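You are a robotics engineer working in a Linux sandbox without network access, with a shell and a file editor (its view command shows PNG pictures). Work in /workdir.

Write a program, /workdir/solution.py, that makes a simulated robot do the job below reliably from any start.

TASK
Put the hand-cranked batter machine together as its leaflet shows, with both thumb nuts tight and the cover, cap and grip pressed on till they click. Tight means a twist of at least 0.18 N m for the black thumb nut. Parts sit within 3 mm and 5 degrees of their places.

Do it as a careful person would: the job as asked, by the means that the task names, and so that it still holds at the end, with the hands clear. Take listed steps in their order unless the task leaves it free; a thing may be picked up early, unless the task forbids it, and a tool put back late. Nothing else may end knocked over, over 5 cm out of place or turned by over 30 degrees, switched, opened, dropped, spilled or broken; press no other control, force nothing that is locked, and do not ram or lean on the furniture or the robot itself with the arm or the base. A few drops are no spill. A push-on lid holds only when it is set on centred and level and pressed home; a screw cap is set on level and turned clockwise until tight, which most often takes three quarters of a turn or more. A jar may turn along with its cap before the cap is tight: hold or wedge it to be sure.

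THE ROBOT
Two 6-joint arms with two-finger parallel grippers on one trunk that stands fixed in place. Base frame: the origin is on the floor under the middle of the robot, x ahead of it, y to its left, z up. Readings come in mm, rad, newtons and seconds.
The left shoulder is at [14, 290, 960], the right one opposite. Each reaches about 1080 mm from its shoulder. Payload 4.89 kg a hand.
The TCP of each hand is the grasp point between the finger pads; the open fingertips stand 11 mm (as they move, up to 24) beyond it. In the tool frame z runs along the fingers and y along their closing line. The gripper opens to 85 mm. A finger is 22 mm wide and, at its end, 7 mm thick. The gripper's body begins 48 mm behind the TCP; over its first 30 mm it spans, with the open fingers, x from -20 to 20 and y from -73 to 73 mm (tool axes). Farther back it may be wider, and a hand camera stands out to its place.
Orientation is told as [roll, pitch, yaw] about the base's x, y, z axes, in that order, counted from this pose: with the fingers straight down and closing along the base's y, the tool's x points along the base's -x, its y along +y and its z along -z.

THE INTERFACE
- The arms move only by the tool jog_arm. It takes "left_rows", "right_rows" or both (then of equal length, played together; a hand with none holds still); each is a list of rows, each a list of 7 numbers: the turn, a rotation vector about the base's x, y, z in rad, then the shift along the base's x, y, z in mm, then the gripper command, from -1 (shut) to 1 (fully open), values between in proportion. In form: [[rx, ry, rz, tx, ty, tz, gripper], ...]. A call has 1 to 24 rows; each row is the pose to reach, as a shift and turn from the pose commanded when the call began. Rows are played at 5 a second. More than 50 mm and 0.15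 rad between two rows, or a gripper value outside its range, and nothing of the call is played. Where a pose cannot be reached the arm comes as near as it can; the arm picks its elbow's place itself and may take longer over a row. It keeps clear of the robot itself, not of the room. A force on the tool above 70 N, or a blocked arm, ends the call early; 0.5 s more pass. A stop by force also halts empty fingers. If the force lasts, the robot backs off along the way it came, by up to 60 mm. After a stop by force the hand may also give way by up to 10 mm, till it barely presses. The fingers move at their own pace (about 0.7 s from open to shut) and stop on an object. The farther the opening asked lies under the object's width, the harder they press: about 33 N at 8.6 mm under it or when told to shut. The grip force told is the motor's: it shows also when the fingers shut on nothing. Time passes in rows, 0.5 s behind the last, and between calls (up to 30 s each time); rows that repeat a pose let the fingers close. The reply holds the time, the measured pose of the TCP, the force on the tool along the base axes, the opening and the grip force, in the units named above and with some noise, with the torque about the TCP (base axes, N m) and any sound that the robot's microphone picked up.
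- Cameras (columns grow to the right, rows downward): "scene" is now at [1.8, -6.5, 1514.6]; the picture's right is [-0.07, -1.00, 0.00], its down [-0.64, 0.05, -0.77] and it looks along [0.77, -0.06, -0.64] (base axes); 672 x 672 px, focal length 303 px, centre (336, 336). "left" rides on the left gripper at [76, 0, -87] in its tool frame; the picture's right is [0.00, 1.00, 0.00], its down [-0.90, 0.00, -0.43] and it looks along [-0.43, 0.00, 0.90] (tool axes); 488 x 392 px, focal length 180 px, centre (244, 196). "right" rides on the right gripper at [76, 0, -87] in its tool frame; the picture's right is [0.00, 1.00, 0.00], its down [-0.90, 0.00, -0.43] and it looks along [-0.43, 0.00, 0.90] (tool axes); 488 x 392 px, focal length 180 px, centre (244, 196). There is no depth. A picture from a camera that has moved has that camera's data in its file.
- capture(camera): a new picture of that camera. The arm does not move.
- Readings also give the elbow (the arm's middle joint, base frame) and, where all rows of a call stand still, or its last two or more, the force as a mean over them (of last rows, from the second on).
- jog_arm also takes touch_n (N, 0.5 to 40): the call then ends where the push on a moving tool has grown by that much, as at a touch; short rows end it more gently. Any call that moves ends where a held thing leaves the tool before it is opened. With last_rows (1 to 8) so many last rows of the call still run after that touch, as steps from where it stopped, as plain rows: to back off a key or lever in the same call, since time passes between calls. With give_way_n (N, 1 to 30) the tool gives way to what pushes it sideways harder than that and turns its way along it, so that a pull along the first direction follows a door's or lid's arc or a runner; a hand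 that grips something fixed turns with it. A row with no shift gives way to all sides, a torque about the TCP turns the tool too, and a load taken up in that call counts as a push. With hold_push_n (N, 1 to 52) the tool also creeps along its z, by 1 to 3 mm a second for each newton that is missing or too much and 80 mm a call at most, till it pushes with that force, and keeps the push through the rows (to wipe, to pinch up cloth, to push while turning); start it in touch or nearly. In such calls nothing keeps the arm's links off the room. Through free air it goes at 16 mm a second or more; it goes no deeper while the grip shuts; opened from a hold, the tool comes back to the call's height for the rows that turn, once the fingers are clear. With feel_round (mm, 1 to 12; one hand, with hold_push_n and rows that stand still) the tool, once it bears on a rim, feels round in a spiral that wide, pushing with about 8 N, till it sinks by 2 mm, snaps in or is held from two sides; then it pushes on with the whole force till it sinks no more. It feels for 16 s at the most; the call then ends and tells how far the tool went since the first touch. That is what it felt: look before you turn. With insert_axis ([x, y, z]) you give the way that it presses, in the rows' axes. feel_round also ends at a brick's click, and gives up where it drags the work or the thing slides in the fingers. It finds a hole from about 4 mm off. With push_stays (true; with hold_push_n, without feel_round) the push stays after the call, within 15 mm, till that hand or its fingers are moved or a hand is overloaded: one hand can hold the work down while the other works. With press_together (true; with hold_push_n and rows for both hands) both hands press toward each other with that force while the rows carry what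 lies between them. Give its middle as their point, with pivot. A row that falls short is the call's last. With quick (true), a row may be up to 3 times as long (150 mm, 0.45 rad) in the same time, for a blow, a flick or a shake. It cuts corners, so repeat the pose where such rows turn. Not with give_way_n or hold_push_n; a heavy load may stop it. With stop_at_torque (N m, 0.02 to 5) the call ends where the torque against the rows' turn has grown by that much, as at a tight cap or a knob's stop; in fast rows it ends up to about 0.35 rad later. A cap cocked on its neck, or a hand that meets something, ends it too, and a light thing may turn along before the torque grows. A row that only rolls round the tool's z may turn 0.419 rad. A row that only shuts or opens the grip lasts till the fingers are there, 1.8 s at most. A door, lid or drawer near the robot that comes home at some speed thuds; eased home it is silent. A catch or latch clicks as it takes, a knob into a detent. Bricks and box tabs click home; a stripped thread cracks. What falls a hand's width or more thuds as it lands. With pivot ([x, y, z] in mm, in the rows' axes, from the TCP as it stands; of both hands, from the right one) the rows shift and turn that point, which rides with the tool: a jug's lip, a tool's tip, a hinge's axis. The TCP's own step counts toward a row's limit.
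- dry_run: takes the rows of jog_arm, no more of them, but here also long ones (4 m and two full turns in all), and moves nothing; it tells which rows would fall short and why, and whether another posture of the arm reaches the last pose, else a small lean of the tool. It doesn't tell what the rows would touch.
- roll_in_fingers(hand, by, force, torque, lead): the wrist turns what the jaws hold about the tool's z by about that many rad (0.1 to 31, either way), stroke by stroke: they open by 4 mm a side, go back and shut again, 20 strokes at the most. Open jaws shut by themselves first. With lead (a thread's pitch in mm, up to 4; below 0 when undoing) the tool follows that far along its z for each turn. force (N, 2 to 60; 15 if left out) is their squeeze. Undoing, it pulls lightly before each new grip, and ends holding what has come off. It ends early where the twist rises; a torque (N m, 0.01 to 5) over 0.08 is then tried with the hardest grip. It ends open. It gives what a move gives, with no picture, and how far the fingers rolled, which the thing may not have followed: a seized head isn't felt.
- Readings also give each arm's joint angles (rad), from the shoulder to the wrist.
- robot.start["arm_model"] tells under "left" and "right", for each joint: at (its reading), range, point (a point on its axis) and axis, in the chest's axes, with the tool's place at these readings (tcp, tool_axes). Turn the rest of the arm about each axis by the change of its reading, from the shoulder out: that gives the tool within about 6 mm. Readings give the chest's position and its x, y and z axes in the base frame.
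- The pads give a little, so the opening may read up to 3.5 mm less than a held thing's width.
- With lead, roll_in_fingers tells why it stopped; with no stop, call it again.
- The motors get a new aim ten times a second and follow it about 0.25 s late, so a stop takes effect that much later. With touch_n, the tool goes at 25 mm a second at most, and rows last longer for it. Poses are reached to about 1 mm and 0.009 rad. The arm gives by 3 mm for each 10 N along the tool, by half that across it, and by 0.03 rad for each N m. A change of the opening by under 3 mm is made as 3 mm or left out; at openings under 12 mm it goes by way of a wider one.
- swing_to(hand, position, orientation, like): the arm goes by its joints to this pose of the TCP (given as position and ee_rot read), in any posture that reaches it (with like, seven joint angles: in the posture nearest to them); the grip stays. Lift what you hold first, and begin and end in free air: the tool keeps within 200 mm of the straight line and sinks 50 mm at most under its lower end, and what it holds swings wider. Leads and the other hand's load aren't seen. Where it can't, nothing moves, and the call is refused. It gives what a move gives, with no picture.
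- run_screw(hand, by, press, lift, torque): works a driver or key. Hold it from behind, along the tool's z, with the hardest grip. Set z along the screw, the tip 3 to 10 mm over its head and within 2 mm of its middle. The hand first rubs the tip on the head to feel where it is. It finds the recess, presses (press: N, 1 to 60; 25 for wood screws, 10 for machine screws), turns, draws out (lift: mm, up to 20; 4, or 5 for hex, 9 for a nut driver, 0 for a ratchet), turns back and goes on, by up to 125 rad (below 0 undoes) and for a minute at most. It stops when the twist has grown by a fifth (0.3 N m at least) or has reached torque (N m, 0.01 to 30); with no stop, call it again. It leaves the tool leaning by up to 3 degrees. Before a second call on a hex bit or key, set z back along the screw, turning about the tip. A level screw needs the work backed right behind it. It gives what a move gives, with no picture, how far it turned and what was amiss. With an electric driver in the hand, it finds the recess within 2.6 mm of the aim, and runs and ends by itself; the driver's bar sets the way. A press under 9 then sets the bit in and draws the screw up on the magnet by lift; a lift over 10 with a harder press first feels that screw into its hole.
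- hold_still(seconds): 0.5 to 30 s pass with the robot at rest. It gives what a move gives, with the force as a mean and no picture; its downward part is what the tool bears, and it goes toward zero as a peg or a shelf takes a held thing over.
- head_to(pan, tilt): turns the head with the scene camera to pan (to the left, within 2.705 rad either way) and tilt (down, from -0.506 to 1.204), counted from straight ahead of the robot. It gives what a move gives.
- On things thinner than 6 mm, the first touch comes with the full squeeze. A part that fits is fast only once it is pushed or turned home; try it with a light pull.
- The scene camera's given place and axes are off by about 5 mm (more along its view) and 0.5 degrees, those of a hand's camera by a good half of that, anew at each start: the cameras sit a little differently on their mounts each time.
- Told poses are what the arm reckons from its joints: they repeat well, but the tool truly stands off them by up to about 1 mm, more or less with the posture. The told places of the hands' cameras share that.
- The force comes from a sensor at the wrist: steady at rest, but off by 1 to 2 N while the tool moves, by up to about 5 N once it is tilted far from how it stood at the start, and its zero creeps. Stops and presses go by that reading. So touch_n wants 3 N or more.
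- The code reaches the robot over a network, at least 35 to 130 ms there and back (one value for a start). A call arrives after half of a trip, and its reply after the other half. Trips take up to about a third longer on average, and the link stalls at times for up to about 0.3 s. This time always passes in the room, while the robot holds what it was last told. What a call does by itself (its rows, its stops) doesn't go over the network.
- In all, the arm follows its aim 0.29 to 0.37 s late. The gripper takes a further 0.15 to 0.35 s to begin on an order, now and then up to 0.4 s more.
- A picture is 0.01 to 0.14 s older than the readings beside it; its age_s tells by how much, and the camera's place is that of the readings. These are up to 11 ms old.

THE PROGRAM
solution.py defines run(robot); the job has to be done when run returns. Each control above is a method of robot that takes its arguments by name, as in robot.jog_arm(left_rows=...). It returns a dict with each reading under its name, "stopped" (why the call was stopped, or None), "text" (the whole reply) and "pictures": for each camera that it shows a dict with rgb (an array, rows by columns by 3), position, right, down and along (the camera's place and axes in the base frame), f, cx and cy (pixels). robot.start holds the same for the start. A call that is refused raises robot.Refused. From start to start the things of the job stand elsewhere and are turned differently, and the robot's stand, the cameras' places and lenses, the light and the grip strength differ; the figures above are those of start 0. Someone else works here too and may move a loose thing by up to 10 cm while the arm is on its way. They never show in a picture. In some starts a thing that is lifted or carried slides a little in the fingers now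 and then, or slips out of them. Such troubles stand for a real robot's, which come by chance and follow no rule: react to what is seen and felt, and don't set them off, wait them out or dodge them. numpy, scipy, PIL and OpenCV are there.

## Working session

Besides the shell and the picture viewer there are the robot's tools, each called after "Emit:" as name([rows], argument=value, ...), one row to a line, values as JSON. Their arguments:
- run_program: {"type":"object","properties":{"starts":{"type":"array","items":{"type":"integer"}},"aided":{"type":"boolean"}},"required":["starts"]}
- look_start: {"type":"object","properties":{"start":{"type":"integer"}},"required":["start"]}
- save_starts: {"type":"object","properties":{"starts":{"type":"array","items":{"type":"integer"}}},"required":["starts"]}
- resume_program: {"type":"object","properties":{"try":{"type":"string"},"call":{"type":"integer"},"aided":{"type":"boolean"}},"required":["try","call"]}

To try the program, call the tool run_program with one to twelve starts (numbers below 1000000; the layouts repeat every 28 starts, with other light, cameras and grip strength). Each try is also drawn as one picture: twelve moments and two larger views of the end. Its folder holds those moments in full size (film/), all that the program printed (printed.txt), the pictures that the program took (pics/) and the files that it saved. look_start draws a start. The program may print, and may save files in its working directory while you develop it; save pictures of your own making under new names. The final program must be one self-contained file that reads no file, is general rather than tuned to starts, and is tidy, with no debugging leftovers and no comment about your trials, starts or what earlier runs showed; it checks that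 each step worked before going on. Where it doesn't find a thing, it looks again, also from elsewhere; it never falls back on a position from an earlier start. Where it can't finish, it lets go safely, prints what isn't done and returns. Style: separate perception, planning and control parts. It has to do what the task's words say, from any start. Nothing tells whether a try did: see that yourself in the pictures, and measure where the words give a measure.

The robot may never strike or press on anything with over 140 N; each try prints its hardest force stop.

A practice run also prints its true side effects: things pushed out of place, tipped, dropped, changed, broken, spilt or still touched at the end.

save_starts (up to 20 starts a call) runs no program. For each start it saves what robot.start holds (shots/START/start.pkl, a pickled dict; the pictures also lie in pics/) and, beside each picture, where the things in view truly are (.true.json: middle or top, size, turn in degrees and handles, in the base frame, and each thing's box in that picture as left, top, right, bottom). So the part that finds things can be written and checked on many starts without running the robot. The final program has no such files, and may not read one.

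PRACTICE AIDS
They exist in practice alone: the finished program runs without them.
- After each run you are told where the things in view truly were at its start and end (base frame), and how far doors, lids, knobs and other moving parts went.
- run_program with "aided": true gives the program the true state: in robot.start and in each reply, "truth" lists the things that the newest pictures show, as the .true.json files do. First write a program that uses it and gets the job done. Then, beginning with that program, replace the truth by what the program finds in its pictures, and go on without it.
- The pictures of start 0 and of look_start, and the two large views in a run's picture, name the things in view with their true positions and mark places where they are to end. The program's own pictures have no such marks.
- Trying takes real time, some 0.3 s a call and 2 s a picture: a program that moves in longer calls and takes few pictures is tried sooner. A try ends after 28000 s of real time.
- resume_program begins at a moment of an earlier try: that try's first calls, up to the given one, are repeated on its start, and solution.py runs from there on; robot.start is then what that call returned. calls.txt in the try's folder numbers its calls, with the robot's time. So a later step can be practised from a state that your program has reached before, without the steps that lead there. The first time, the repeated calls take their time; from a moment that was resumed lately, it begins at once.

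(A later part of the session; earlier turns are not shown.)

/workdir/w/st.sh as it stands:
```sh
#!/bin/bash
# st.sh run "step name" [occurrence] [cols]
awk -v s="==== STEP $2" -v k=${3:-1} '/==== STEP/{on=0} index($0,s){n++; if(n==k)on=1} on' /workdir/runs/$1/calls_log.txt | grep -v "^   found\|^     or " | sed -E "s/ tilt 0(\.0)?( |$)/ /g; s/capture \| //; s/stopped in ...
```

```bash
cd /workdir && bash w/st.sh 049_start323 "left thumb nut" 2 200 | tail -34
```

```text
#92 l10 p 519.7,400.4,1029.9 r -0.002 F 0.3,-0.7,0.1 Tz-0.02 w85.1 
#93 r16 p 655.4,100.8,809.6 r 1.571 F -0.3,-0.2,0.5 Tz0.03 w85.1 
#94 TRUE 654,25 z740 yaw -98 | TRUE 690,-6 z740 yaw 147 tilt 180
 recognise nut 655.4 25.0 740.0 yaw -0.0 -> ('nut', '653.0 25.6 740.0 yaw -0.0 tilt 0.0')
 plan nut ('left', 51.5) 653.0 25.6 768.7 yaw -30.0 room 23 cost 0.4 set 812.6 55.4 902.7 yaw -18.9 
#95 r16 p 520.2,-399.6,1030.4 r 0.003 F -0.5,0.5,0 Tz0 w85.1 
#96 l1 p 520.2,400,1030 r -0.002 F 0.6,0.1,0.2 Tz-0.01 w85.1 
#97 l1 p 520.1,400,1030 r -0.002 F 0.5,-0.1,0 Tz-0.01 w51.3 
#98 l13 p 652.8,25.1,813.5 r -0.52 F 0.4,0,-0.2 Tz-0.01 w51.3 
#99 TRUE 654,25 z740 yaw -98 | TRUE 690,-6 z740 yaw 147 tilt 180
 sight nut 653.2 25.1 740.0 yaw -30.0 q 0.95 moved 0.5
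 bore 0.92
#100 l1 p 653.1,25.5,803.5 r -0.52 F 1.1,-0.1,0.4 Tz0 w51.3 
#101 l7 touch_=8.0 p 653.4,25.2,768.3 r -0.52 F 0.1,-0.1,0.3 Tz-0.01 w51.3 
#102 l1 p 653.4,25.1,768.4 r -0.52 F 0,-0.6,0 Tz-0.01 w27.7 
#103 TRUE 654,25 z740 yaw -98 | TRUE 690,-6 z740 yaw 147 tilt 180
 gripped nut 652.5 25.3 740.0 yaw -29.7 tilt 0.4 q 0.87 nominal 654.4 24.6 740.0 yaw -29.7 tilt 0.4
#104 l3 touch_=12.0 p 653.5,25.3,783.9 r -0.52 F 0.4,-0.7,-0.4 Tz-0.02 w27.7 
#105 l10 p 814.4,55.6,934.7 r -0.33 F 0.2,0,-0.4 Tz-0.01 w27.7 
#106 TRUE 815,55 z906 yaw -87 | TRUE 690,-6 z740 yaw 147 tilt 180
 carried nut 813.5 55.3 906.6 yaw -18.9 tilt 0.3 -> 814.1 55.2 905.8 yaw -18.8 tilt 0.3 n 97 from 77 to 78
 sight bridge 806.2 -46.2 864.0 yaw -93.9 q 0.59 moved 2.2
 goal 813.3 57.5 874.0 yaw -18.9 tool 815.3 57.2 899.0 yaw -18.9 
#107 l1 p 815.3,57.4,934.8 r -0.33 F -0.1,-0.8,-0.1 Tz-0.02 w27.7 
#108 l2 p 815.4,57.1,925.9 r -0.33 F 0.2,0.2,0 Tz0 w27.7 
#109 l13 touch_=5.0 p 815.5,57.2,914.5 r -0.33 F -0.1,0.1,1.3 Tz0 w27.7 {'touch'}
 gap [ 0.2 -0. 8. ]
#110 l4 hold_p=8.0 feel_r=4.0 p 812.3,55.3,910 r -0.33 F 2.4,-1.6,2.1 Tz0.01 w27.4 {'it sank and bears again, or is held from two sides; the commanded pose is now the measured one', 'the left tool wen
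#111 l2 p 812.3,55.3,910 r -0.33 F 0.6,-0.7,0.8 Tz0.01 w27.4 
 gap [-3. -1.8 3.5]
#112 l4 touch_=12.0 p 812.3,55.3,910.1 r -0.332 F -0.8,-0.2,-1.7 Tz0.01 w27.4 {'touch'}
#113 l1 p 812.5,55.3,910.5 r -0.332 F 0.3,-0.4,0.5 Tz-0.02 w41.0 
#114 l4 p 812.6,55.2,944.9 r -0.332 F 0.5,-0.2,-0.8 Tz-0.02 w41.0 
>> left thumb nut: it is stuck
```

```bash
cd /workdir && cat src/e_control.py; cat src/d_planning.py
```

```text
# ======================================================================================
# Control: one arm's moves
# ======================================================================================

class Mishap(Exception):
    """Something went wrong that another try may put right."""


class Arm:
    """One arm with its gripper and camera, and the part that it holds."""

    ROWS, TURN_STEP, ROLL_STEP = 24, 0.14, 0.41
    GIVE = np.array([0.15, 0.15, 0.45])     # mm for each newton

    def __init__(self, robot, side):
        self.robot, self.side = robot, side
        self.mounts = []
        self.opening = WIDE_OPEN
        self.part, self.hold = None, None
        self.clicked, self.pops = False, 0
        self.read(robot.start)
        self.aim, self.readings = self.pose, 1

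    def read(self, reply):
        self.pose = motion(reply[f"{self.side}_position"],
                           Rotation.from_euler("xyz", reply[f"{self.side}_ee_rot"]).as_rotvec()) @ FINGERS_DOWN
        self.width, self.force = reply[f"{self.side}_width"], np.array(reply[f"{self.side}_force"])
        self.roll_range = reply.get(f"{self.side} joints allow a turn about the tool's z of", (0.0, 0.0))
        self.clicked |= any(sound in str(reply.get("heard")) for sound in ("snap", "click"))
        self.pops += str(reply.get("heard")).count("pop")

    def hand(self, opening=None):
        if self.part:
            return Hand(self.side, self.width, carry(inverse(self.hold), surface(self.part.kind)))
        return Hand(self.side, self.opening if opening is None else opening)

    def play(self, poses, **options):
        """Plays poses as rows; tells whether they all ran.

        Rows count from the commanded pose, which is kept track of as the aim: each reading lies a little
        off it, so it is averaged over them, and taken anew when a call ends elsewhere.
        """
        grip = float(np.clip(2 * self.opening / WIDE_OPEN - 1, -1, 1))
        for first in range(0, len(poses), self.ROWS):
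            batch = poses[first:first + self.ROWS]
            rows = [np.r_[turn_between(self.aim, each), (each - self.aim)[:3, 3], grip].tolist() for each in batch]
            if not self.jog(rows, batch[-1], **options):
                return False
        return True

    def jog(self, rows, end, **options):
        reply = self.robot.jog_arm(**{f"{self.side}_rows": rows}, **options)
        self.read(reply)
        elsewhere = reply["stopped"] or "hold_push_n" in options or distance(end, self.pose) > 2.5
        self.readings = 1 if elsewhere else min(self.readings + 1, 8)
        self.aim = between(end, self.pose, 1 / self.readings)
        if self.part and self.width < self.opening + 1.2:
            self.let_go()
            raise Mishap("it slipped out of the fingers")
        return not reply["stopped"]

    def move(self, *waypoints, step=40.0, settle=1, **options):
        """Goes through the waypoints at an even pace of this step a row."""
        points = [self.aim, *waypoints]
        times = np.cumsum([0] + [max(distance(a, b) / step, angle_between(a, b) / self.TURN_STEP, 1e-6)
                                 for a, b in zip(points, points[1:])])
        stations = np.interp(np.linspace(0, times[-1], int(np.ceil(times[-1])) + 1)[1:-1], times, range(len(points)))
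        poses = [between(points[int(station)], points[int(station) + 1], station % 1) for station in stations]
        return self.play(poses + [points[-1]] * (1 + settle), **options)

    def rise(self, height):
        return self.move(raised(self.aim, height), step=15.0)

    def touch(self, end, force=5.0, step=2.0):
        """Goes towards a pose until it touches something; tells whether it did."""
        return not self.move(end, step=step, settle=0, touch_n=force)

    def open_to(self, opening):
        self.opening = min(opening, WIDE_OPEN)
        self.play([self.aim])

    def grab(self, part, hold, width):
        """Shuts the fingers as far as a firm grip needs; tells whether they hold something of this width."""
        self.open_to(max(0.0, width - 10))
        if abs(self.width - width) < 2.5:
            self.part, self.hold = part, hold
        return self.part is not None

    def let_go(self):
        self.part = None
        self.open_to(self.width + 14)

    def push(self, force, *waypoints, **options):
        """Pushes down with a force, on the spot or through waypoints, and eases off."""
        self.move(self.aim, *waypoints, settle=3, hold_push_n=force, insert_axis=[0, 0, -1], **options)
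        if np.linalg.norm(self.force) > 2.5:
            self.aim = motion(-self.GIVE * self.force) @ self.pose
            self.move(self.pose)

    def tug(self):
        """Pulls lightly upwards; tells whether that was resisted."""
        start = self.pose
        return self.touch(raised(start, 6), step=1.5) and distance(start, self.pose) < 2.5

    def draw_up(self, height):
        """Lifts the held part, or lets go of it if it is stuck."""
        if self.touch(raised(self.aim, height), force=12.0, step=5.0):
            self.let_go()
            self.rise(35)
            raise Mishap("it is stuck")

    def load_pose(self):
        return self.pose @ inverse(self.hold)

    def roll(self, angle, sink=0.0, **options):
        """Rolls the upright hand clockwise, as seen from above, while it sinks."""
        shares = np.linspace(0, 1, int(abs(angle) / self.ROLL_STEP) + 2)[1:]
        rows = [[0.0, 0.0, -angle * share, 0.0, 0.0, -sink * share, 2 * self.opening / WIDE_OPEN - 1]
                for share in shares]
        return self.jog(np.array(rows).tolist(), raised(swung(self.aim, self.aim, -angle), -sink), **options)

    def twist(self, angle, lead, torque):
        """Turns what is between the fingers, stroke by stroke; tells whether the torque was reached."""
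        reply = self.robot.roll_in_fingers(hand=self.side, by=angle, lead=lead, torque=torque)
        self.read(reply)
        self.aim, self.readings, self.opening = self.pose, 1, self.width
        return "torque asked for" in str(reply["stopped"])

    def look(self, calibrate=False):
        """A new view; with the fingers wide open it can also show how the camera sits on the hand."""
        picture = self.robot.capture(camera=self.side)["pictures"][self.side]
        if calibrate:
            self.mounts.append(find_mount(picture))
        return View(picture, max(self.mounts, key=lambda found: found[1])[0], self.width)


# ======================================================================================
# Planning: the steps, the grasps, and the ways over the things on the table
# ======================================================================================

class Step(NamedTuple):
    """A step of the leaflet: a kind of part goes to an offset from the part of an earlier step."""
    name: str
    kind: str
    base: str
    offset: np.ndarray


STEPS = [
    Step("bowl", "bowl", "stand", pose(z=BASE_TOP)),
    Step("bridge", "bridge", "stand", pose(z=SHOULDER)),
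    Step("left thumb nut", "nut", "bridge", pose(-POST_X, 0, PLATE)),
    Step("right thumb nut", "nut", "bridge", pose(POST_X, 0, PLATE)),
    Step("left beater", "beater", "bridge", pose(-SLOT_X, 0, PLATE)),
    Step("right beater", "beater", "bridge", pose(SLOT_X, 0, PLATE)),
    Step("left small gear", "small gear", "left beater", pose(z=COLLAR, yaw=np.pi)),
    Step("right small gear", "small gear", "right beater", pose(z=COLLAR)),
    Step("large gear", "large gear", "bridge", pose(z=PLATE)),
    Step("cover", "cover", "bridge", pose(z=PLATE)),
    Step("crank", "crank", "large gear", pose(z=HUB_TOP)),
    Step("cap", "cap", "large gear", pose(0.3, 0, CAP_FOOT)),
    Step("grip", "grip", "crank", pose(CRANK_LENGTH, 0, CRANK_TOP)),
]


class Seat(NamedTuple):
    """How a kind of part goes in."""
    entry: float            # the height over its place at which it meets its seat
    rest: float = 0.0       # the height at which it rests until it is screwed or pressed home
    stand_off: float = 0.0  # the share of the camera's way to the seat that the hand goes for a look
    slack: float = 1.8      # how far above its rest it may stop and yet be in
    feel: float = 4.0       # how widely it may feel round without dragging its seat along


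SEATS = {"bowl": Seat(8, stand_off=1.0), "bridge": Seat(22, stand_off=0.4), "nut": Seat(12, rest=7.5),
         "beater": Seat(BLADE), "small gear": Seat(20, slack=3.0), "large gear": Seat(15, stand_off=0.3),
         "cover": Seat(25, rest=1.3, stand_off=0.6), "crank": Seat(20, slack=3.5),
         "cap": Seat(11, rest=1.5, slack=3.0, feel=2.5), "grip": Seat(21, rest=3.0, slack=4.0, feel=2.0)}


class Pinch(NamedTuple):
    """A place to take a part by."""
    width: float            # between the fingers
    tips: tuple             # where the fingers end, in the frame of its shape
    yaws: tuple = (0,)      # of the hand on the part, in degrees; each also turned by half a turn
    leans: tuple = (0,)     # in degrees; each either way
    flare: float = 0.0      # of the wall between the fingers, in degrees
    spare: bool = False     # it only serves to get the part out of a tight place, to a free one

    def holds(self):
        """The tool's poses in that frame; leaning fingers take the part nearer to their lower corner."""
        for yaw, flip, lean in itertools.product(self.yaws, (0, np.pi), np.unique(np.outer(self.leans, (DEG, -DEG)))):
            aside = np.clip(13 * np.sin(lean), -6, 6)
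            yield (motion(self.tips + (11 - abs(aside)) * abs(np.sin(lean)) * UP, (self.flare * DEG, 0, 0))
                   @ tool_pose(0, 0, 0, yaw * DEG + flip, lean) @ pose(-aside, 0, -fingertip(self.width)))


def askew(width, tips, yaw=0):
    """Spare pinches, straight and askew, on a light part that the closing fingers square up."""
    return [Pinch(width, tips, yaws, (0, 15, 30, 42, 52), spare=True) for yaws in ((yaw,), (yaw - 20, yaw + 20))]


# The surest pinch comes first.
PINCHES = {
    "bowl": [Pinch(4, (0, -77, 69), flare=4.5)],
    "bridge": [Pinch(74, (0, 0, -5), leans=(0, 10)), Pinch(74, (0, 0, 1.5))],
    "nut": [Pinch(27.5, (0, 0, 4)), Pinch(27.5, (0, 0, 7.5)), Pinch(27.5, (0, 0, 3), leans=(10, 20, 35)),
            Pinch(27.5, (0, 0, 3), (0, 5, 10), (28, 42, 52), spare=True)],
    "beater": [Pinch(10, (0, 0, 5.5), (0, 90), (0, 10, 20, 30))],
    "small gear": [Pinch(31, (0, 0, 2), tuple(range(10, 180, 20)), (0, 10, 20, 35)),
                   Pinch(31, (0, 0, 4), tuple(range(10, 180, 20)), (28, 42, 52), spare=True)],
    "large gear": [Pinch(10, (0, 0, 30), (0, 90), (0, 10, 25))],
    "cover": [Pinch(68.5, (0, 0, 8), (0, 12, -12), (0, 15)), Pinch(68.5, (0, 0, 14), (0, 24, -24), (0, 15, 25)),
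              *(Pinch(42, (x, 0, 10), leans=(0, 15, 25)) for x in (-SLOT_X - 2, SLOT_X + 2)),
              *askew(68.5, (0, 0, 12)), *askew(42, (-SLOT_X - 2, 0, 12)), *askew(42, (SLOT_X + 2, 0, 12))],
    "crank": [Pinch(15, (25, 0, 1.5), leans=(0, 10, 20)), Pinch(24, (0, 0, 1.5), (0, 15, -15), (0, 10, 20)),
              Pinch(8, (CRANK_LENGTH, 0, 11), (0, 30, 60, 90, 120, 150), (0, 15)),
              Pinch(15, (25, 0, 1.5), leans=(35, 50), spare=True),
              Pinch(8, (CRANK_LENGTH, 0, 13), tuple(range(0, 180, 15)), (30, 45), spare=True)],
    "cap": [Pinch(19, (0, 0, 2.5), leans=(0, 10, 20, 28, 40)),
            Pinch(19, (0, 0, 2.5), (0, 5, 10), (34, 43, 52), spare=True)],
    "grip": [Pinch(25, (0, 0, 14), leans=(0, 15, 25)), Pinch(25, (0, 0, 14), (0, 5, 10), (35, 50), spare=True)],
    "fallen beater": [Pinch(10, (81, 0, 2), leans=(47, 52)), Pinch(10, (81, 0, 2), leans=(0, 12)),
                      Pinch(10, (81, 0, 2), leans=(24, 33)), Pinch(40, (0, 0, 1), leans=(0, 15, 30)),
                      *askew(14, (45, 0, 2)), *askew(10, (81, 0, 2)), *askew(22, (61.5, 0, 2))],
    "fallen grip": [Pinch(25, (6.5, 0, 2), leans=(0, 15, 24, 33, 42)), *askew(25, (6.5, 0, 2)),
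                    *askew(36.5, (0, 0, 2), 90)],
    "fallen small gear": [Pinch(31, (0, 0, 3), leans=(0, 22, 38, 52)), *askew(12, (0, 0, 12), 90)],
    "fallen large gear": [Pinch(58.5, (-7, 0, 17), leans=(30, 39, 52, 60)), *askew(58.5, (0, 0, 15))],
    **{shape: [Pinch(8, (13, 27 * side, 2), leans=(38, 52)), *askew(9, (0, -5 * side, 4), 90)]
       for shape, side in CRANK_EDGES.items()},
    "upturned nut": [Pinch(27.5, (0, 0, 2), leans=(0, 12, 22, 38, 52)), *askew(27.5, (0, 0, 2))],
    "upturned grip": [Pinch(25, (0, 0, 2), leans=(0, 12, 22, 38, 52)), *askew(25, (0, 0, 2))],
    "upturned cap": [Pinch(19, (0, 0, 2), leans=(0, 12, 22, 38, 52)), *askew(19, (0, 0, 2))],
}
PINCHES |= {f"fallen {kind}": PINCHES[f"upturned {kind}"] + askew(height, (0, 0, 2), 90)
            for kind, height in (("nut", 17), ("cap", 14))}
PINCHES["half fallen grip"] = PINCHES["upturned grip"]
QUARTER_TURNED = {"upturned nut": "fallen nut", "fallen nut": "nut", "upturned cap": "fallen cap", "fallen cap": "cap",
                  "fallen small gear": "small gear", "fallen large gear": "large gear about to settle",
                  "upturned grip": "fallen grip", "half fallen grip": "fallen grip",
                  **dict.fromkeys(CRANK_EDGES, "crank")}
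SIDES = {"left": 1, "right": -1}
WIDE_OPEN, LONGEST_STRETCH, WIDEST_ROLL = 85.0, 805.0, 2.9
REST_PLACE = np.array([520.0, 400.0, 1030.0])


def rest_pose(side):
    return tool_pose(*REST_PLACE * (1, SIDES[side], 1))


def survey_poses(round_number):
    """Places from which to look over the table; each round looks from somewhere else."""
    shift, sideways, yaw = [(0, 0, 0), (-70, -60, 0.5), (-20, 70, -0.5)][round_number]
    return [(side, tool_pose(x + shift, y + sideways, 1030, yaw)) for side, x, y in
            (("right", 780, -150), ("right", 880, -350), ("left", 800, 20), ("left", 780, 200))]


class Posture:
    """The arm behind a tool pose: its heading, stretch and last joint's roll, and its wrist's links."""

    def __init__(self, side, tool):
        shoulder = np.array([60, 420 * SIDES[side], 960])
        wrist = carry(tool, (0, 0, -242))
        x, y, _ = wrist - shoulder
        self.heading = np.arctan2(y, x) + SIDES[side] * np.arcsin(min(1, 134 / np.hypot(x, y)))
        across = pose(yaw=self.heading)[:3, 1]
        link = unit(np.cross(tool[:3, 2], across))
        corner = wrist - 100 * link
        forearm = corner + 134 * SIDES[side] * across
        self.stretch = np.linalg.norm(forearm - shoulder)
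        self.roll = abs(np.arctan2(link @ tool[:3, 1], -link @ tool[:3, 0]))
        self.links = np.linspace([wrist, corner, forearm], [corner, forearm, 0.7 * forearm + 0.3 * shoulder],
                                 4).reshape(-1, 3)
        from_resting_hand = np.minimum(np.r_[self.links, [tool[:3, 3]]] - REST_PLACE * (1, -SIDES[side], 1),
                                       (np.inf, np.inf, 0))
        self.reachable = (300 < self.stretch < LONGEST_STRETCH and self.roll < WIDEST_ROLL
                          and abs(tool[:3, 2] @ across) < 0.8 and np.linalg.norm(from_resting_hand, axis=1).min() > 150)


@functools.lru_cache
def hand_spheres(width):
    """Points on the gripper and its camera, and spheres that fill its body: rows of x, y, z and radius."""
    points = [(x, *point) for half, corners in hand_links(width) for x in (-half, 0, half)
              for point in along_outline(cv2.convexHull(np.float32(corners))[:, 0], 8)]
    for low, high in (((66, -14, -118), (101, 14, -83)), ((-55, -16, -120), (-32, 16, -82))):
        points += itertools.product(*np.linspace(low, high, 4).T)
    return np.array([(*point, 0) for point in points] + [(0, 0, z, 40) for z in range(-220, -99, 20)])


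@functools.lru_cache
def surface(kind):
    points = np.array([(*point, z) for z, _, _, outlines in SHAPES[kind] for point in along_outline(outlines[0], 8)])
    return points[np.unique(points // 8, axis=0, return_index=True)[1]]


class Hand(NamedTuple):
    """A hand as the planner sees it: its opening, and the surface of its load in the tool frame."""
    side: str
    width: float
    load: np.ndarray = np.zeros((0, 3))


class Terrain:
    """The things on the table as solid down to it, with the distance to them from all places above it."""

    CELL, HEIGHT = np.array([4.0, 4.0, 2.0]), 300.0
    ORIGIN = np.r_[WORK_AREA[0], TABLE]

    def __init__(self, parts):
        ground = np.full(((WORK_AREA[1] - WORK_AREA[0] + [120, 0]) / self.CELL[:2]).astype(int), -1, np.float32)
        lines = [(carry(part.pose, np.c_[line, np.full(len(line), z)]) - self.ORIGIN) / self.CELL
                 for part in parts for z, _, _, outlines in SHAPES[part.kind] for line in outlines]
        for line in sorted(lines, key=lambda line: line[:, 2].max()):
            cv2.fillPoly(ground, [np.round(line[:, 1::-1]).astype(np.int32)], float(line[:, 2].max()) + 0.5)
        free = np.arange(self.HEIGHT / self.CELL[2]) > ground[..., None]
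        self.space = ndimage.distance_transform_edt(free, sampling=self.CELL)

    def spheres(self, hand, tool):
        own, links = hand_spheres(round(hand.width)), Posture(hand.side, tool).links
        return (np.r_[carry(tool, np.r_[own[:, :3], hand.load]), links],
                np.r_[own[:, 3], np.zeros(len(hand.load)), np.full(len(links), 55)])

    def gaps(self, points):
        index = np.clip(np.round((points - self.ORIGIN) / self.CELL), 0, np.array(self.space.shape) - 1).astype(int)
        return self.space[tuple(index.T)] + np.maximum(points[:, 2] - TABLE - self.HEIGHT, 0)

    def room(self, hand, tool):
        """The least distance from the hand and its wrist to any thing; only the fingertips may near the table."""
        points, radii = self.spheres(hand, tool)
        margins = np.maximum(0.1 * np.linalg.norm(points - tool[:3, 3], axis=1) - 4, 0.5)
        return float((self.gaps(points) - radii).min()) if np.all(points[:, 2] - radii > TABLE + margins) else 0.0

    def free_poses(self, shape, near, wanted_room=55):
        """For each yaw, a part's pose well inside the table's edges, with room about it and near another pose."""
        places = np.array(list(itertools.product(range(670, 830, 15), range(-380, 290, 15), [TABLE])))
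        poses = []
        for yaw in (np.arange(90, 271, 15) if "fallen" in shape else np.arange(0, 360, 15)) * DEG:
            points = places[:, None] + carry(pose(yaw=yaw), surface(shape))
            room = self.gaps(points.reshape(-1, 3)).reshape(len(places), -1).min(1) * (points[..., 0].min(1) > 600)
            best = np.argmax(np.minimum(room, wanted_room) - 0.08 * np.linalg.norm(places - near[:3, 3], axis=1))
            if room[best] > 8:
                poses.append(pose(*places[best], yaw) @ RESTING[shape])
        return poses

    def lifted(self, hand, tool, margin=25.0):
        """The pose raised until it has a margin to all things and to the table."""
        points, radii = self.spheres(hand, tool)
        lift = max(0.0, TABLE + margin - points[:, 2].min())
        while (self.gaps(points + lift * UP) - radii).min() < margin:
            lift += 4
        return raised(tool, lift)

    def route(self, hand, start, end):
        """Poses that lead from above the start to above the end, bowed towards the robot if need be; or None."""
        yaws, leans = [], []
        for tool in (start, end):
            heading = Posture(hand.side, tool).heading
            yaws.append(heading + wrap(yaw_of(tool @ FINGERS_DOWN) - heading))
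            leans.append(inverse(pose(*tool[:3, 3], yaws[-1])) @ tool)
        for margin, bow in itertools.product((25, 14), (0, 60, 130, 220)):
            shares = np.linspace(0, 1, 2 + int(max((distance(start, end) + 3 * bow) / 15, np.ptp(yaws) / 0.12)))
            line = [pose(-bow * np.sin(np.pi * share)) @ motion(between(start, end, share)[:3, 3])
                    @ pose(yaw=np.interp(share, (0, 1), yaws)) @ between(*leans, share) for share in shares]
            heights = np.array([self.lifted(hand, tool, margin)[2, 3] for tool in line])
            heights = np.minimum(np.maximum.accumulate(heights), np.maximum.accumulate(heights[::-1])[::-1])
            route = [at_height(tool, height) for tool, height in zip(line, ndimage.maximum_filter1d(heights, 3))]
            in_reach = [Posture(hand.side, tool).reachable for tool in route[1:]]
            if in_reach[-1] and in_reach == sorted(in_reach):      # it may start out of bounds, but never leaves them
                return route
        return None


class Grasp(NamedTuple):
    """The hand as it comes down, the part's pose, the tool's pose in the part's frame, and the width there."""
    hand: Hand
    frame: np.ndarray
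    hold: np.ndarray
    width: float


def awkwardness(terrain, hand, tool, lift):
    """The cost of a pose from which the hand must be able to look down and to rise; infinite where it can't."""
    lean = tilt_of(tool @ FINGERS_DOWN)
    if lean > 70 * DEG or (tool @ NOMINAL_MOUNT - tool)[2, 3] < 15:
        return np.inf
    low, high = Posture(hand.side, tool), Posture(hand.side, raised(tool, lift))
    if not (low.reachable and high.reachable) or low.roll > WIDEST_ROLL - 0.1:
        return np.inf
    room = terrain.room(hand, tool)
    if room < 3:
        return np.inf
    return (0.01 * max(0, 25 - room) ** 2 + max(0, 9 - room) + 0.5 * low.roll + max(0, high.stretch - 740) / 25
            + 4 * lean + 10 * max(0, lean - 0.9))


def plan_setting(terrain, hand, kind, hold, goals, leeway=0.0):
    """The cost and the pose of the goal in which a part is best set down, with room to let go."""
    hand = Hand(hand.side, min(WIDE_OPEN, hand.width + 14))
    if not goals or SEATS[kind].rest and not Posture(hand.side, tool_pose(*raised(goals[0], 90)[:3, 3])).reachable:
        return np.inf, None
    clear = leeway + (8 if goals[0][2, 3] < TABLE + BASE_TOP - 1 else 20)
    return min(((awkwardness(terrain, hand, raised(goal @ hold, clear), SEATS[kind].entry + 30), goal)
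                for goal in goals), key=lambda way: way[0])


def plan_look(terrain, hand, kind, hold, goal):
    """The tool's pose for a look at the seat, past the part in the hand."""
    over = terrain.lifted(hand, goal @ hold)
    for share in np.linspace(SEATS[kind].stand_off, 0, 6):
        tool = terrain.lifted(hand, pose(*share * (goal - over @ NOMINAL_MOUNT)[:2, 3]) @ over)
        if Posture(hand.side, raised(tool, 20)).stretch < LONGEST_STRETCH - 15:
            return tool
    return over


def plan_close_look(things, part):
    """The side and the pose of the hand that gets its camera lowest over a part, keeping within the work area."""
    terrain, ways = Terrain(things), []
    x, y = np.clip(part.corners().mean(0)[:2], WORK_AREA[0] + (0, 110), WORK_AREA[1] - 110)
    for side, yaw, short in itertools.product(SIDES, np.arange(0, 360, 30) * DEG, (0, 50, 100, 200)):
        tool = tool_pose(x - short, y, TABLE + 70, yaw) @ pose(-NOMINAL_MOUNT[0, 3])
        tool = terrain.lifted(Hand(side, WIDE_OPEN), tool)
        posture = Posture(side, at_height(tool, max(tool[2, 3], TABLE + 240)))
        if posture.reachable:
            ways.append((tool[2, 3] + 2 * short + 15 * posture.roll + 0.05 * posture.stretch, side, tool))
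    return min(ways, key=lambda way: way[0])[1:]


def grasp_options(terrain, surroundings, tools, part, goals):
    """The grasps that take a part from among its surroundings and set it in a goal: cost, grasp and goal."""
    shape, found = part.shape(), False
    for rank, pinch in enumerate(PINCHES[shape]):
        if pinch.spare and (found or any(goal[2, 3] > TABLE + SHOULDER for goal in goals)):
            return
        for side, hold in itertools.product(tools, inverse(RESTING[shape]) @ list(pinch.holds())):
            setting_cost, goal = plan_setting(terrain, Hand(side, pinch.width), part.kind, hold, goals)
            if setting_cost == np.inf:
                continue
            for frame, slack in itertools.product(like_poses(shape, part.pose), (24, 14)):
                hand, tool = Hand(side, min(WIDE_OPEN, pinch.width + slack)), frame @ hold
                cost = (setting_cost + awkwardness(surroundings, hand, tool, BLADE + 30 if part.base else 60)
                        + distance(tools[side], tool) / 400 + 0.6 * angle_between(tools[side], tool))
                if cost < np.inf:
                    found = True
                    yield cost + 2 * rank - slack / 10, Grasp(hand, frame, hold, pinch.width), goal


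def plan_grasp(others, tools, part, goals):
    """The best grasp that takes a part to one of the goals, or None; tools tells where each hand is now."""
    terrain = Terrain(others)
    surroundings = Terrain([other for other in others if other is not part.base]) if part.base else terrain
    for _, grasp, goal in sorted(grasp_options(terrain, surroundings, tools, part, goals), key=lambda way: way[0])[:40]:
        loaded = Hand(grasp.hand.side, grasp.width, carry(inverse(grasp.hold), surface(part.kind)))
        if terrain.route(loaded, grasp.frame @ grasp.hold, goal @ grasp.hold):
            note("plan", part.shape(), grasp.hand[:2], fmt(grasp.frame @ grasp.hold @ FINGERS_DOWN), "room %.0f cost %.1f set" % (surroundings.room(grasp.hand, grasp.frame @ grasp.hold), _), fmt(goal @ grasp.hold @ FINGERS_DOWN))
            return grasp
    return None


def plan_detour(others, tools, part, goals):
    """The poses on a free place by way of which a part has to go if it can't go straight to the goals; or None.

    A small part that has landed wrongly gets a quarter turn towards upright, where there is room for that.
    """
    def leads_on(frame):
        return part.at(frame).shape() in QUARTER_TURNED or all(
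            any(grasp_options(terrain, terrain, tools, part.at(swung(frame, frame, skew)), goals))
            for skew in (-0.12, 0.12))

    terrain, shape = Terrain(others), part.shape()
    if shape not in QUARTER_TURNED and plan_grasp(others, tools, part, goals):
        return None
    wishes = (part.pose, 110), (part.pose, 55), (pose(750, -300, TABLE), 30), (pose(750, 200, TABLE), 30)
    for next_shape, wish in itertools.product(filter(None, (QUARTER_TURNED.get(shape), shape)), wishes):
        detour = list(filter(leads_on, terrain.free_poses(next_shape, *wish)))
        if detour and plan_grasp(others, tools, part, detour):
            return detour
    return None


def plan_putting_down(terrain, hand, part, hold):
    """A pose on a free place for a held part: as it lay before, or else as it hangs from the upright hand."""
    def hanging(frame):
        frame = tool_pose(*part.at(frame).corners().mean(0), yaw_of(frame @ hold @ FINGERS_DOWN)) @ inverse(hold)
        return raised(frame, TABLE - part.at(frame).corners()[:, 2].min())

    frames = terrain.free_poses(part.shape(), part.pose, 110) or [part.pose]
    cost, frame = plan_setting(terrain, hand, part.kind, hold, frames)
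    return frame if cost < np.inf else plan_setting(terrain, hand, part.kind, hold, list(map(hanging, frames)))[1]
```

```bash
cd /workdir && cat src/c_finding.py
```

```text
# ======================================================================================
# Perception: finding the things on the table and keeping track of them
# ======================================================================================

# What each thing is spotted by: the height and colour of its widest face, and that face's period.
FACES = {"stand": (BASE_TOP, "green", 180), "bowl": (91, "cream", 0), "bridge": (PLATE, "green", 180),
         "holder": (HOLDER_TOP, "wood", 180), "large gear": (12, "red", 20), "small gear": (12, "gold", 40),
         "nut": (9, "black", 0), "grip": (22, "brown", 0), "cap": (7, "red", 0), "cover": (27, "clear", 180),
         "crank": (CRANK_TOP, "steel", 360)}
FALLEN_FACES = {"fallen grip": (12, "brown", 360), "fallen nut": (14, "black", 180), "fallen cap": (10, "red", 180),
                "fallen small gear": (15, "gold", 180), "fallen large gear": (27, "red", 360),
                "half fallen grip": (15, "brown", 360), "upturned grip": (14, "brown", 0),
                **dict.fromkeys(CRANK_EDGES, (11, "steel", 360))}
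DISCS = {"small gear": 13.0, "large gear": 27.0, "fallen large gear": 24.0}     # spotted as discs of this radius
FOUND, SEEN = 0.15, 0.3

# For shapes whose yaw is spotted only roughly: the span of the turns to try in degrees, and how many.
TURNS_TO_TRY = {"small gear": (40, 6), "large gear": (20, 6), "fallen beater": (30, 10), "fallen grip": (360, 40),
                "fallen nut": (180, 20), "fallen cap": (180, 20), "fallen large gear": (360, 40),
                "half fallen grip": (360, 40), **dict.fromkeys(CRANK_EDGES, (360, 2))}

# Red (1) and green (-1) spots of the leaflet's print: across the sheet, and up it.
LEAFLET_SPOTS = np.array([
    [-66, 18, 1], [-164, 22, 1], [150, 48, 1], [50, 76, 1], [-10, 88, 1], [50, 134, 1], [152, 146, 1], [-64, 48, 1],
    [-194, 24, -1], [70, 26, -1], [186, 34, -1], [116, 36, -1], [20, 38, -1], [116, 62, -1], [186, 62, -1],
    [-136, 110, -1], [-36, 110, -1], [166, 110, -1], [46, 112, -1], [-174, 118, -1]])


def ground_grid(cell, height):
    x, y = np.meshgrid(*(np.arange(low, high, cell) for low, high in WORK_AREA.T))
    return np.stack([x, y, np.full_like(x, height)], -1)


def along_outline(outline, step):
    """Points at even steps round a closed outline."""
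    closed = np.r_[outline, outline[:1]]
    lengths = np.r_[0, np.cumsum(np.linalg.norm(np.diff(closed, axis=0), axis=1))]
    stations = np.linspace(0, lengths[-1], max(4, int(lengths[-1] / step)), endpoint=False)
    return np.stack([np.interp(stations, lengths, column) for column in closed.T], -1)


def complex_slope(image):
    return (ndimage.gaussian_filter(image, (0.8, 0.8, 0), order=(0, 1, 0))
            + 1j * ndimage.gaussian_filter(image, (0.8, 0.8, 0), order=(1, 0, 0)))


def face_pattern(outlines, half):
    """Kernels for a face, given in cells: its area against its surround, and its edges' directions."""
    area = np.zeros((2 * half + 1, 2 * half + 1), np.float32)
    cv2.fillPoly(area, [np.round(outlines[0] + half).astype(np.int32)], 1)
    surround = cv2.dilate(area, np.ones((7, 7))) - cv2.dilate(area, np.ones((3, 3)))
    edges = np.zeros(area.shape, np.complex64)
    for outline in outlines:
        points = along_outline(outline, 0.5)
        tangents = unit(np.roll(points, -1, 0) - np.roll(points, 1, 0)) @ [1, 1j]
        cols, rows = np.round(points + half).astype(int).T
        np.add.at(edges, (rows, cols), -tangents ** 2)
    edges /= np.abs(edges).sum()
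    return area / area.sum() - surround / surround.sum(), edges.real, edges.imag


def spot(view, kind, foot, count=3):
    """The likeliest upright poses of a part anywhere in the view, each with a score up to 1."""
    height, colour, period = (FACES | FALLEN_FACES)[kind]
    outlines = min(SHAPES[kind], key=lambda piece: abs(piece[0] - height) - 0.1 * piece[2])[3]
    if kind in DISCS:
        outlines, period = [arc(DISCS[kind])], 0
    middle = (outlines[0].max(0) + outlines[0].min(0)) / 2
    radius = np.linalg.norm(outlines[0] - middle, axis=1).max()
    cell = 3.0 if radius > 50 else 2.0
    grid = ground_grid(cell, foot + height)
    pixels = view.project(grid)
    shown = view.shows(pixels)
    slope = complex_slope(sample(view.channels, pixels))
    edges = (slope ** 2).sum(2) / ((np.abs(slope) ** 2).sum(2) + 0.025 ** 2) * shown
    likeness = view.likeness(colour, pixels) * shown
    layers = (0 * likeness, 2 * edges.real * likeness, 2 * edges.imag * likeness) if colour == "steel" \
        else (likeness, edges.real, edges.imag)
    yaws = -np.arange(0, max(period * DEG, 1e-6), 3 * cell / radius)
    scores = np.array([sum(cv2.filter2D(layer.astype(np.float32), -1, kernel, borderType=cv2.BORDER_CONSTANT)
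                           for layer, kernel in zip(layers, face_pattern(
                               [(line - middle) @ pose(yaw=yaw)[:2, :2].T / cell for line in outlines],
                               int(radius / cell) + 5))) for yaw in yaws]) / 2
    best = scores.max(0)
    rows, cols = np.nonzero((best == ndimage.maximum_filter(best, 2 * int(radius / cell) + 1)) & (best > 0.25))
    places = sorted(zip(best[rows, cols], rows, cols), reverse=True)[:count]
    return [(pose(*grid[row, col, :2], foot, yaws[scores[:, row, col].argmax()]) @ pose(*-middle), float(score))
            for score, row, col in places]


def wire_probes():
    """Places on a beater's wires and shaft, and on both sides of them: three sets, in the beater's frame."""
    half = np.array([[10, -89.7], [17.7, -78.5], [16.3, -41.5], [2, -33]])
    loop = along_outline(np.r_[half, half[::-1] * [-1, 1]], 5)
    across = 4.5 * unit(np.roll(loop, 1, 0) - np.roll(loop, -1, 0))[:, ::-1] * [1, -1]
    heights = np.r_[-83:-38:6, -27:-12:4, 7:22:4]
    points = np.r_[loop, np.c_[0 * heights, heights]]
    across = np.r_[across, np.c_[np.interp(heights, (-38, 7), (4.5, 7.5)), 0 * heights]]
    return np.insert([points, points + across, points - across], 0, 0, axis=2)


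WIRE_PROBES, BLADE_MIDDLE = wire_probes(), pose(z=-60)


def wire_scores(views, frames):
    """For each pose of a beater, how well the views show its wires brighter than what is beside them (up to 1)."""
    points = WIRE_PROBES.reshape(-1, 3) @ frames[:, :3, :3].transpose(0, 2, 1) + frames[:, None, :3, 3]
    total, count = 0.0, 20.0
    for view in views:
        pixels = view.project(points)
        wire, *sides = np.split(sample(view.rgb[..., 2], pixels), 3, axis=1)
        shown = view.shows(pixels[:, :wire.shape[1]])
        total = total + (np.tanh((wire - np.maximum(*sides)) / 0.1).clip(-0.2) * shown).sum(1)
        count = count + shown.sum(1)
    return total / count


def scatter(random, count, spread):
    """Random changes to a beater's pose, about the middle of its blade."""
    draws = random.normal(size=(count, 6)) * spread
    changes = np.tile(np.eye(4), (count, 1, 1))
    changes[:, :3, :3], changes[:, :3, 3] = Rotation.from_rotvec(draws[:, 3:]).as_matrix(), draws[:, :3]
    return BLADE_MIDDLE @ changes @ inverse(BLADE_MIDDLE)


def settled(frame):
    """A fallen beater's pose with its blade level from side to side, and on the table if it is close to that."""
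    frame = pose(*frame[:3, 3], np.arctan2(frame[1, 2], frame[0, 2])) @ motion(turn=(0, tilt_of(frame), 0))
    gap = carry(frame, CORNERS["beater"])[:, 2].min() - TABLE
    return raised(frame, -gap) if gap < 6 else frame


def fit_wires(views, frames):
    """Improves the best of these poses of a fallen beater by ever smaller changes; gives a pose and its score."""
    random = np.random.default_rng(0)
    for size in np.geomspace(1, 0.12, 8):
        best = frames[np.argsort(wire_scores(views, frames))[-30:]]
        changes = scatter(random, 900, size * np.array([3, 1.5, 1.5, 0.04, 0.08, 0.12]))
        frames = np.r_[best, np.repeat(best, 30, axis=0) @ changes]
    scores = wire_scores(views, frames)
    return settled(frames[scores.argmax()]), float(scores.max())


def spot_blade(view, height):
    """The score and the pose of the likeliest beater that lies level at this height."""
    grid = ground_grid(2.0, height)
    pixels = view.project(grid)
    blue = sample(view.rgb[..., 2], pixels)
    ridges = np.tanh((blue - cv2.GaussianBlur(blue, None, 2)) / 0.06) * view.shows(pixels)
    spots = []
    for yaw in np.arange(0, 360, 6) * DEG:
        frame = pose(yaw=yaw) @ motion(turn=(0, np.pi / 2, 0)) @ inverse(BLADE_MIDDLE)
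        kernel = np.zeros((87, 87), np.float32)
        cols, rows = np.round(carry(frame, WIRE_PROBES)[..., :2] / 2 + 43).astype(int).T
        np.add.at(kernel, (rows, cols), (2, -1, -1))
        _, score, _, (col, row) = cv2.minMaxLoc(cv2.filter2D(ridges, -1, kernel))
        spots.append((score, motion(grid[row, col]) @ frame))
    return max(spots, key=lambda each: each[0])


def find_fallen_beater(views):
    """The pose of a beater that lies on the table, propped up on something or on top of the holder; or None."""
    spots = [(*spot_blade(view, TABLE + height), view) for view in views for height in (5, 28, HOLDER_TOP + 10)]
    fits = [(None, 0.45)]
    for _, frame, view in sorted(spots, key=lambda each: -each[0])[:4]:
        frames = frame @ scatter(np.random.default_rng(0), 4000, (0, 1, 1.5, 0.06, 0.2, 0.2))
        frames[:, :3, 3] += np.outer(np.linspace(-20, 20, 4000), unit((view.camera - frame @ BLADE_MIDDLE)[:3, 3]))
        fits.append(fit_wires(views, frames))
    note("beater fits", *("| %s %.2f" % (fmt(f), s) for f, s in fits[1:]))
    return max(fits, key=lambda fit: fit[1])[0]


def upright(kind, height=0.0):
    """The spread of a fit that keeps a part upright."""
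    return 5, 5, height, 0, 0, 0 if kind in (*ROUND, "beater") else 0.1


def locate(view, part, others, reach=5.0, yaws=(0.0,), spread=None):
    """A part's pose near where it is thought to be, and how sure the picture makes that (0 to 1)."""
    if part.shape() != part.kind:
        resting = RESTING[part.shape()]
        frame, quality = locate(view, Part(part.shape(), part.pose @ inverse(resting)), others, reach, yaws)
        return frame @ resting, quality
    frame, _ = search(view, part, others, reach, yaws)
    frame, support = refine([view], part.at(frame), others, spread or upright(part.kind))
    edges = Edges(view, part.at(frame), others, most=200)
    return frame, support * min(1.0, 2 * edges.colouring(frame))


def trial_turns(shape):
    """The turns to try on a shape whose yaw is known only roughly."""
    span, count = TURNS_TO_TRY.get(shape, (0, 1))
    return (np.arange(count) - count // 2) * span / count * DEG


def align_square(view, gear):
    """Of the poses that leave a gear's teeth as they are, the one that also fits its square."""
    x, y = np.meshgrid(*[np.arange(-10, 10.1, 0.5)] * 2)
    height = HUB_TOP + 5 if gear.kind == "large gear" else FACES[gear.kind][0]
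    patch = sample(view.channels, view.project(carry(gear.pose, np.stack([x, y, 0 * x + height], -1))))
    slope = complex_slope(patch)[np.hypot(x, y) < 7.5]
    angle = np.angle((slope ** 4 / (np.abs(slope) ** 3 + 1e-12)).sum()) / 4
    turns = np.arange(-4, 5) * FACES[gear.kind][2] * DEG
    note("square", round(angle / DEG, 1))
    frame = gear.pose @ pose(yaw=turns[np.argmin(np.abs(wrap(turns - angle, np.pi / 2)))])
    return frame @ pose(yaw=np.pi) if gear.kind == "large gear" and yaw_of(frame) > 0 else frame


def shows_bore(view, part):
    """Whether a standing nut or cap has a dark hole where its closed top should be."""
    rings = np.insert([arc(2.5), arc(6.5)], 2, CORNERS[part.kind][:, 2].max(), axis=2)
    middle, around = sample(view.rgb[..., 0], view.project(carry(part.pose, rings)))
    note("bore %.2f" % (middle.min() / np.median(around)))
    return middle.min() < 0.55 * np.median(around)


def locate_gripped(view, part, others):
    """A part's pose once the fingers have shut on it, which squares flat sides up with the pads."""
    yaws = [yaw for yaw in trial_turns(part.shape()) if abs(yaw) < 0.5]
    if part.kind == "large gear":
        yaws = (0, np.pi / 2 if part.pose[0, 0] < 0 else -np.pi / 2)
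    frame, quality = locate(view, part, others, 4.0, yaws)
    note("gripped", part.kind, fmt(frame), "q %.2f" % quality, "nominal", fmt(part.pose))
    if quality < FOUND:
        return part.pose
    return align_square(view, part.at(frame)) if part.shape() == "small gear" else frame


def likeliest_slip(edges, frame, pivot, spread, count):
    """The best of so many random slips about the pivot: the part's pose after it, and its score."""
    draws = np.random.default_rng(0).normal(size=(count, 6))
    points, scores = carry(inverse(pivot), edges.points), []
    for slips in np.split(draws * spread, count // 500):
        moved = np.einsum("nij,pj->pni", Rotation.from_rotvec(slips[:, 3:]).as_matrix(), points) + slips[:, :3]
        scores.append(np.tanh(edges.strength(edges.view.project(carry(frame @ pivot, moved))) / 0.06).sum(0))
    scores = np.concatenate(scores) - 1.5 * (draws ** 2).sum(1)
    slip = draws[scores.argmax()] * spread
    return frame @ pivot @ motion(slip[:3], slip[3:]) @ inverse(pivot), scores.max()


def locate_carried(view, part, others, width):
    """A held part's pose: the one that it had, unless the picture shows that it has slid or tipped."""
    pivot = inverse(part.pose) @ pose(*carry(view.tool, (0, 0, fingertip(width) - 6)), yaw_of(view.tool))
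    droop = 0.08 if part.kind == "bowl" else 0.004
    firm, slid, tipped = np.array([(0.4, 0.3, 0.4, 0.004, 0.004, 0.004), (0.6, 0.3, 5, 0.004, 0.004, 0.004),
                                   (1.5, 0.4, 5, droop, 0.1, 0.004)])
    edges = Edges(view, part, others, most=400)
    if len(edges.points) < 15:
        return part.pose
    result, (_, best) = part.pose, likeliest_slip(edges, part.pose, pivot, firm, 1000)
    for spread, count, lead in ((slid, 2000, 8), (tipped, 15000, 10 if part.kind == "beater" else 22)):
        frame, score = likeliest_slip(edges, part.pose, pivot, spread, count)
        note("carried" if lead == 8 else "  or", part.kind, fmt(part.pose), "->", fmt(frame), "n %d from %.0f to %.0f" % (len(edges.points), best, score))
        if score > best + lead:
            result, best = refine([view], part.at(frame), others, spread / 2, pivot, (5, 3, 2, 1.5))[0], score
    return result


class Find(NamedTuple):
    """A shape in a pose, with its score in the best view and the support that all views give it."""
    shape: Part
    score: float
    support: float


def find_shape(views, shape, foot):
    """The likeliest find of a shape at this height anywhere in the views, or None."""
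    spots = [(score * unit(view.camera[:3, 3] - frame[:3, 3])[2], view, frame)
             for view in views for frame, score in spot(view, shape, foot)]
    best, found, reach = FOUND, None, 5.0
    if shape in CRANK_EDGES:    # a bare, slim bar: its own shadow and the rims of other things look much like it
        reach = 22.0
        spots = [(score, view, frame) for score, view, frame in spots
                 if view.shows(view.project(carry(frame, CORNERS[shape]))).mean() > 0.9]
    for score, view, frame in sorted(spots, key=lambda each: -each[0]):
        if score > best:
            frame, quality = locate(view, Part(shape, frame), [], reach, trial_turns(shape))
            if score * quality > best:
                best, found = score * quality, Part(shape, frame)
    return found and Find(found, best, refine(views, found, [], upright(shape))[1])


def find_part(views, part):
    """A loose part's pose, or None; one that a hand has gone for may have fallen over, or onto something."""
    if part.kind == "beater":
        return find_fallen_beater(views)
    feet = (REST_TOP, 0.0) if part.kind == "bridge" else (0.0, BASE_TOP)
    ways = [(part.kind, feet[0], 1.15)]
    if part.handled or part.kind == "grip":
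        ways += [(part.kind, feet[1], 1.0)]
        ways += [(shape, 0.0, 0.56 if shape in CRANK_EDGES else 1.0)
                 for shape in FALLEN_FACES if shape.endswith(part.kind)]
    finds = [(find.score * find.support * favour, find) for shape, foot, favour in ways
             if (find := find_shape(views, shape, TABLE + foot))]
    note("found", part.kind, *("| %s %s %.2f %.2f" % (f.shape.kind[:6], fmt(f.shape.pose), f.score, f.support) for _, f in finds))
    if not finds:
        return None
    _, (shape, _, support) = max(finds, key=lambda each: each[0])
    if part.handled and shape.kind == part.kind:
        propped, better = refine(views, shape, [], (5, 5, 5, 0.15, 0.15, 0.05), reaches=(5, 4, 3, 2, 1.5))
        note("found propped", fmt(propped), round(better, 2))
        if better > support + 0.2:
            return propped
    return shape.pose @ RESTING[shape.kind] if shape.kind == part.kind or support > 0.5 else None


def find_leaflet(views):
    """The pose of the middle of the leaflet's lower edge, or None."""
    across, up, sign = LEAFLET_SPOTS.T
    spots = np.c_[across, up * np.sin(LEAFLET_LEAN), up * np.cos(LEAFLET_LEAN)]
    places = ground_grid(6.0, TABLE).reshape(-1, 3)
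    best = (0.3, None)
    for yaw in np.arange(-130, -49, 2) * DEG:
        points = places[:, None] + carry(pose(yaw=yaw), spots)
        total, count = 0.0, 0.0
        for view in views:
            pixels = view.project(points)
            shown = view.shows(pixels)
            total = total + np.clip(sample(view.channels[..., 1], pixels) * sign / 0.08, -1, 1) * shown
            count = count + shown
        agreement = total / np.maximum(count, 1)
        scores = np.minimum(agreement[:, sign > 0].mean(1), agreement[:, sign < 0].mean(1))
        if scores.max() > best[0]:
            best = (scores.max(), pose(*places[scores.argmax()], yaw))
    note("leaflet", best[0])
    return best[1]


class Bench:
    """What is known of the things on the table."""

    def __init__(self):
        self.leaflet = Part("leaflet", None)
        self.parts = [self.leaflet] + [Part(kind, None) for kind in (*FACES, "nut", "small gear")]
        self.machine = self.of_kind("stand")

    def of_kind(self, kind):
        return [part for part in self.parts if part.kind == kind]

    def loose(self, kind):
        return [part for part in self.of_kind(kind) if part not in self.machine]

    def others(self, *left_out):
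        return [part for part in self.parts if part.pose is not None and part not in left_out]

    def landmark(self):
        """The part that tells best where the machine stands."""
        return [part for part in self.machine if part.kind in ("stand", "bridge")][-1]

    def move(self, part, frame):
        """Notes a part's new pose, and those of its riders."""
        for rider in self.parts:
            if rider.base is part:
                self.move(rider, frame @ inverse(part.pose) @ rider.pose)
        part.pose = frame

    def move_machine(self, landmark_pose):
        stand = self.machine[0]
        self.move(stand, landmark_pose @ inverse(self.landmark().pose) @ stand.pose)

    def sight(self, view, part, reach=8.0, yaws=(0.0,)):
        """Corrects a part's pose from a close view; tells whether it is there."""
        frame, quality = locate(view, part, self.others(part), reach, yaws)
        note("sight", part.kind, fmt(frame), "q %.2f moved %.1f" % (quality, distance(frame, part.pose)))
        if quality > SEEN and part is self.landmark():
            self.move_machine(frame)
        elif quality > SEEN:
            self.move(part, frame)
        return quality > SEEN

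    def recognise(self, view, part):
        """Tells anew, from a close view, how a part stands or lies."""
        for other in self.others(part):
            view.mask_part(other)
        frame = find_part([view], part)
        note("recognise", part.shape(), fmt(part.pose), "->", frame is not None and (part.at(frame).shape(), fmt(frame)))
        if frame is not None and distance(frame, part.pose) < 80:
            part.pose = frame

    def sight_machine(self, view, load):
        """Tells whether the machine is still there; a held bridge hides too much of it to correct its pose by."""
        mark = self.landmark()
        if load.kind == "bridge":
            return locate(view, mark, self.others(mark))[1] > SEEN
        return self.sight(view, mark)

    def sight_crank(self, view, crank):
        """Notes how far the crank has turned on its axle, from which it droops a little."""
        level = pose(*self.landmark().pose[:2, 3], crank.pose[2, 3], yaw_of(crank.pose))
        crank.pose, _ = locate(view, crank.at(level @ motion(turn=(0, CRANK_DROOP, 0))), self.others(crank), 0.0,
                               np.arange(-30, 31, 1.5) * DEG, (0, 0, 0, 0, 0, 0.1))
        note("crank", fmt(crank.pose), "q %.2f" % _)

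    def survey(self, views):
        """Finds the things anew, the large ones first; gives those that the views don't show."""
        if self.leaflet.pose is None:
            self.leaflet.pose = find_leaflet(views)
        if self.leaflet.pose is None:
            return list(self.parts)
        loose = [part for part in self.loose("beater") if part.handled]
        loose += [part for kind in FACES for part in sorted(self.loose(kind), key=lambda part: part.handled)]
        missing, hiding = [], [self.leaflet]
        for part in [self.landmark(), *loose]:
            for view, thing in itertools.product(views, hiding):
                view.mask_part(thing)
            laden = part in self.machine and len(self.machine) > 1
            frame = self.find_machine(views) if laden else find_part(views, part)
            if frame is None and part.base in (None, *self.machine, *missing):
                missing.append(part)
            hiding = self.enter(part, frame) if frame is not None else []
        return missing

    def find_machine(self, views):
        """The pose of the landmark, which the parts on it partly hide; or None."""
        mark, best = self.landmark(), (SEEN, None)
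        views = sorted(views, key=lambda view: distance(view.camera, mark.pose))[:2]
        spots = [frame for view in views for frame, _ in spot(view, mark.kind, mark.pose[2, 3])]
        for start in [mark.pose] + [frame for frame in spots if distance(frame, mark.pose) < 150]:
            start = min((start, start @ pose(yaw=np.pi)), key=lambda frame: angle_between(frame, mark.pose))
            rest = [part.at(start @ inverse(mark.pose) @ part.pose) for part in self.machine if part is not mark]
            frame, _ = search(views[0], mark.at(start), rest, 20.0, np.arange(-10, 11, 2) * DEG)
            frame, support = refine(views, mark.at(frame), rest, upright(mark.kind))
            best = max(best, (support, frame), key=lambda find: find[0])
        note("machine", round(best[0], 2), best[1] is not None and fmt(best[1]))
        return best[1]

    def enter(self, part, frame):
        """Notes a part that was found; gives it together with what belongs to it."""
        if part.pose is None:
            part.pose = frame
            if part.kind == "holder":
                self.parts += [Part("beater", frame @ pose(x, 0, HOLDER_TOP), part) for x in (-SLOT_X, SLOT_X)]
            if part.kind == "bridge":
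                self.parts.append(Part("rest", at_height(frame, TABLE)))
        if part in self.machine:
            self.move_machine(frame)
            return self.machine[1:] if part.kind == "bridge" else self.machine
        self.move(part, frame)
        part.base = None
        return [each for each in self.parts if part in (each, each.base)]
```

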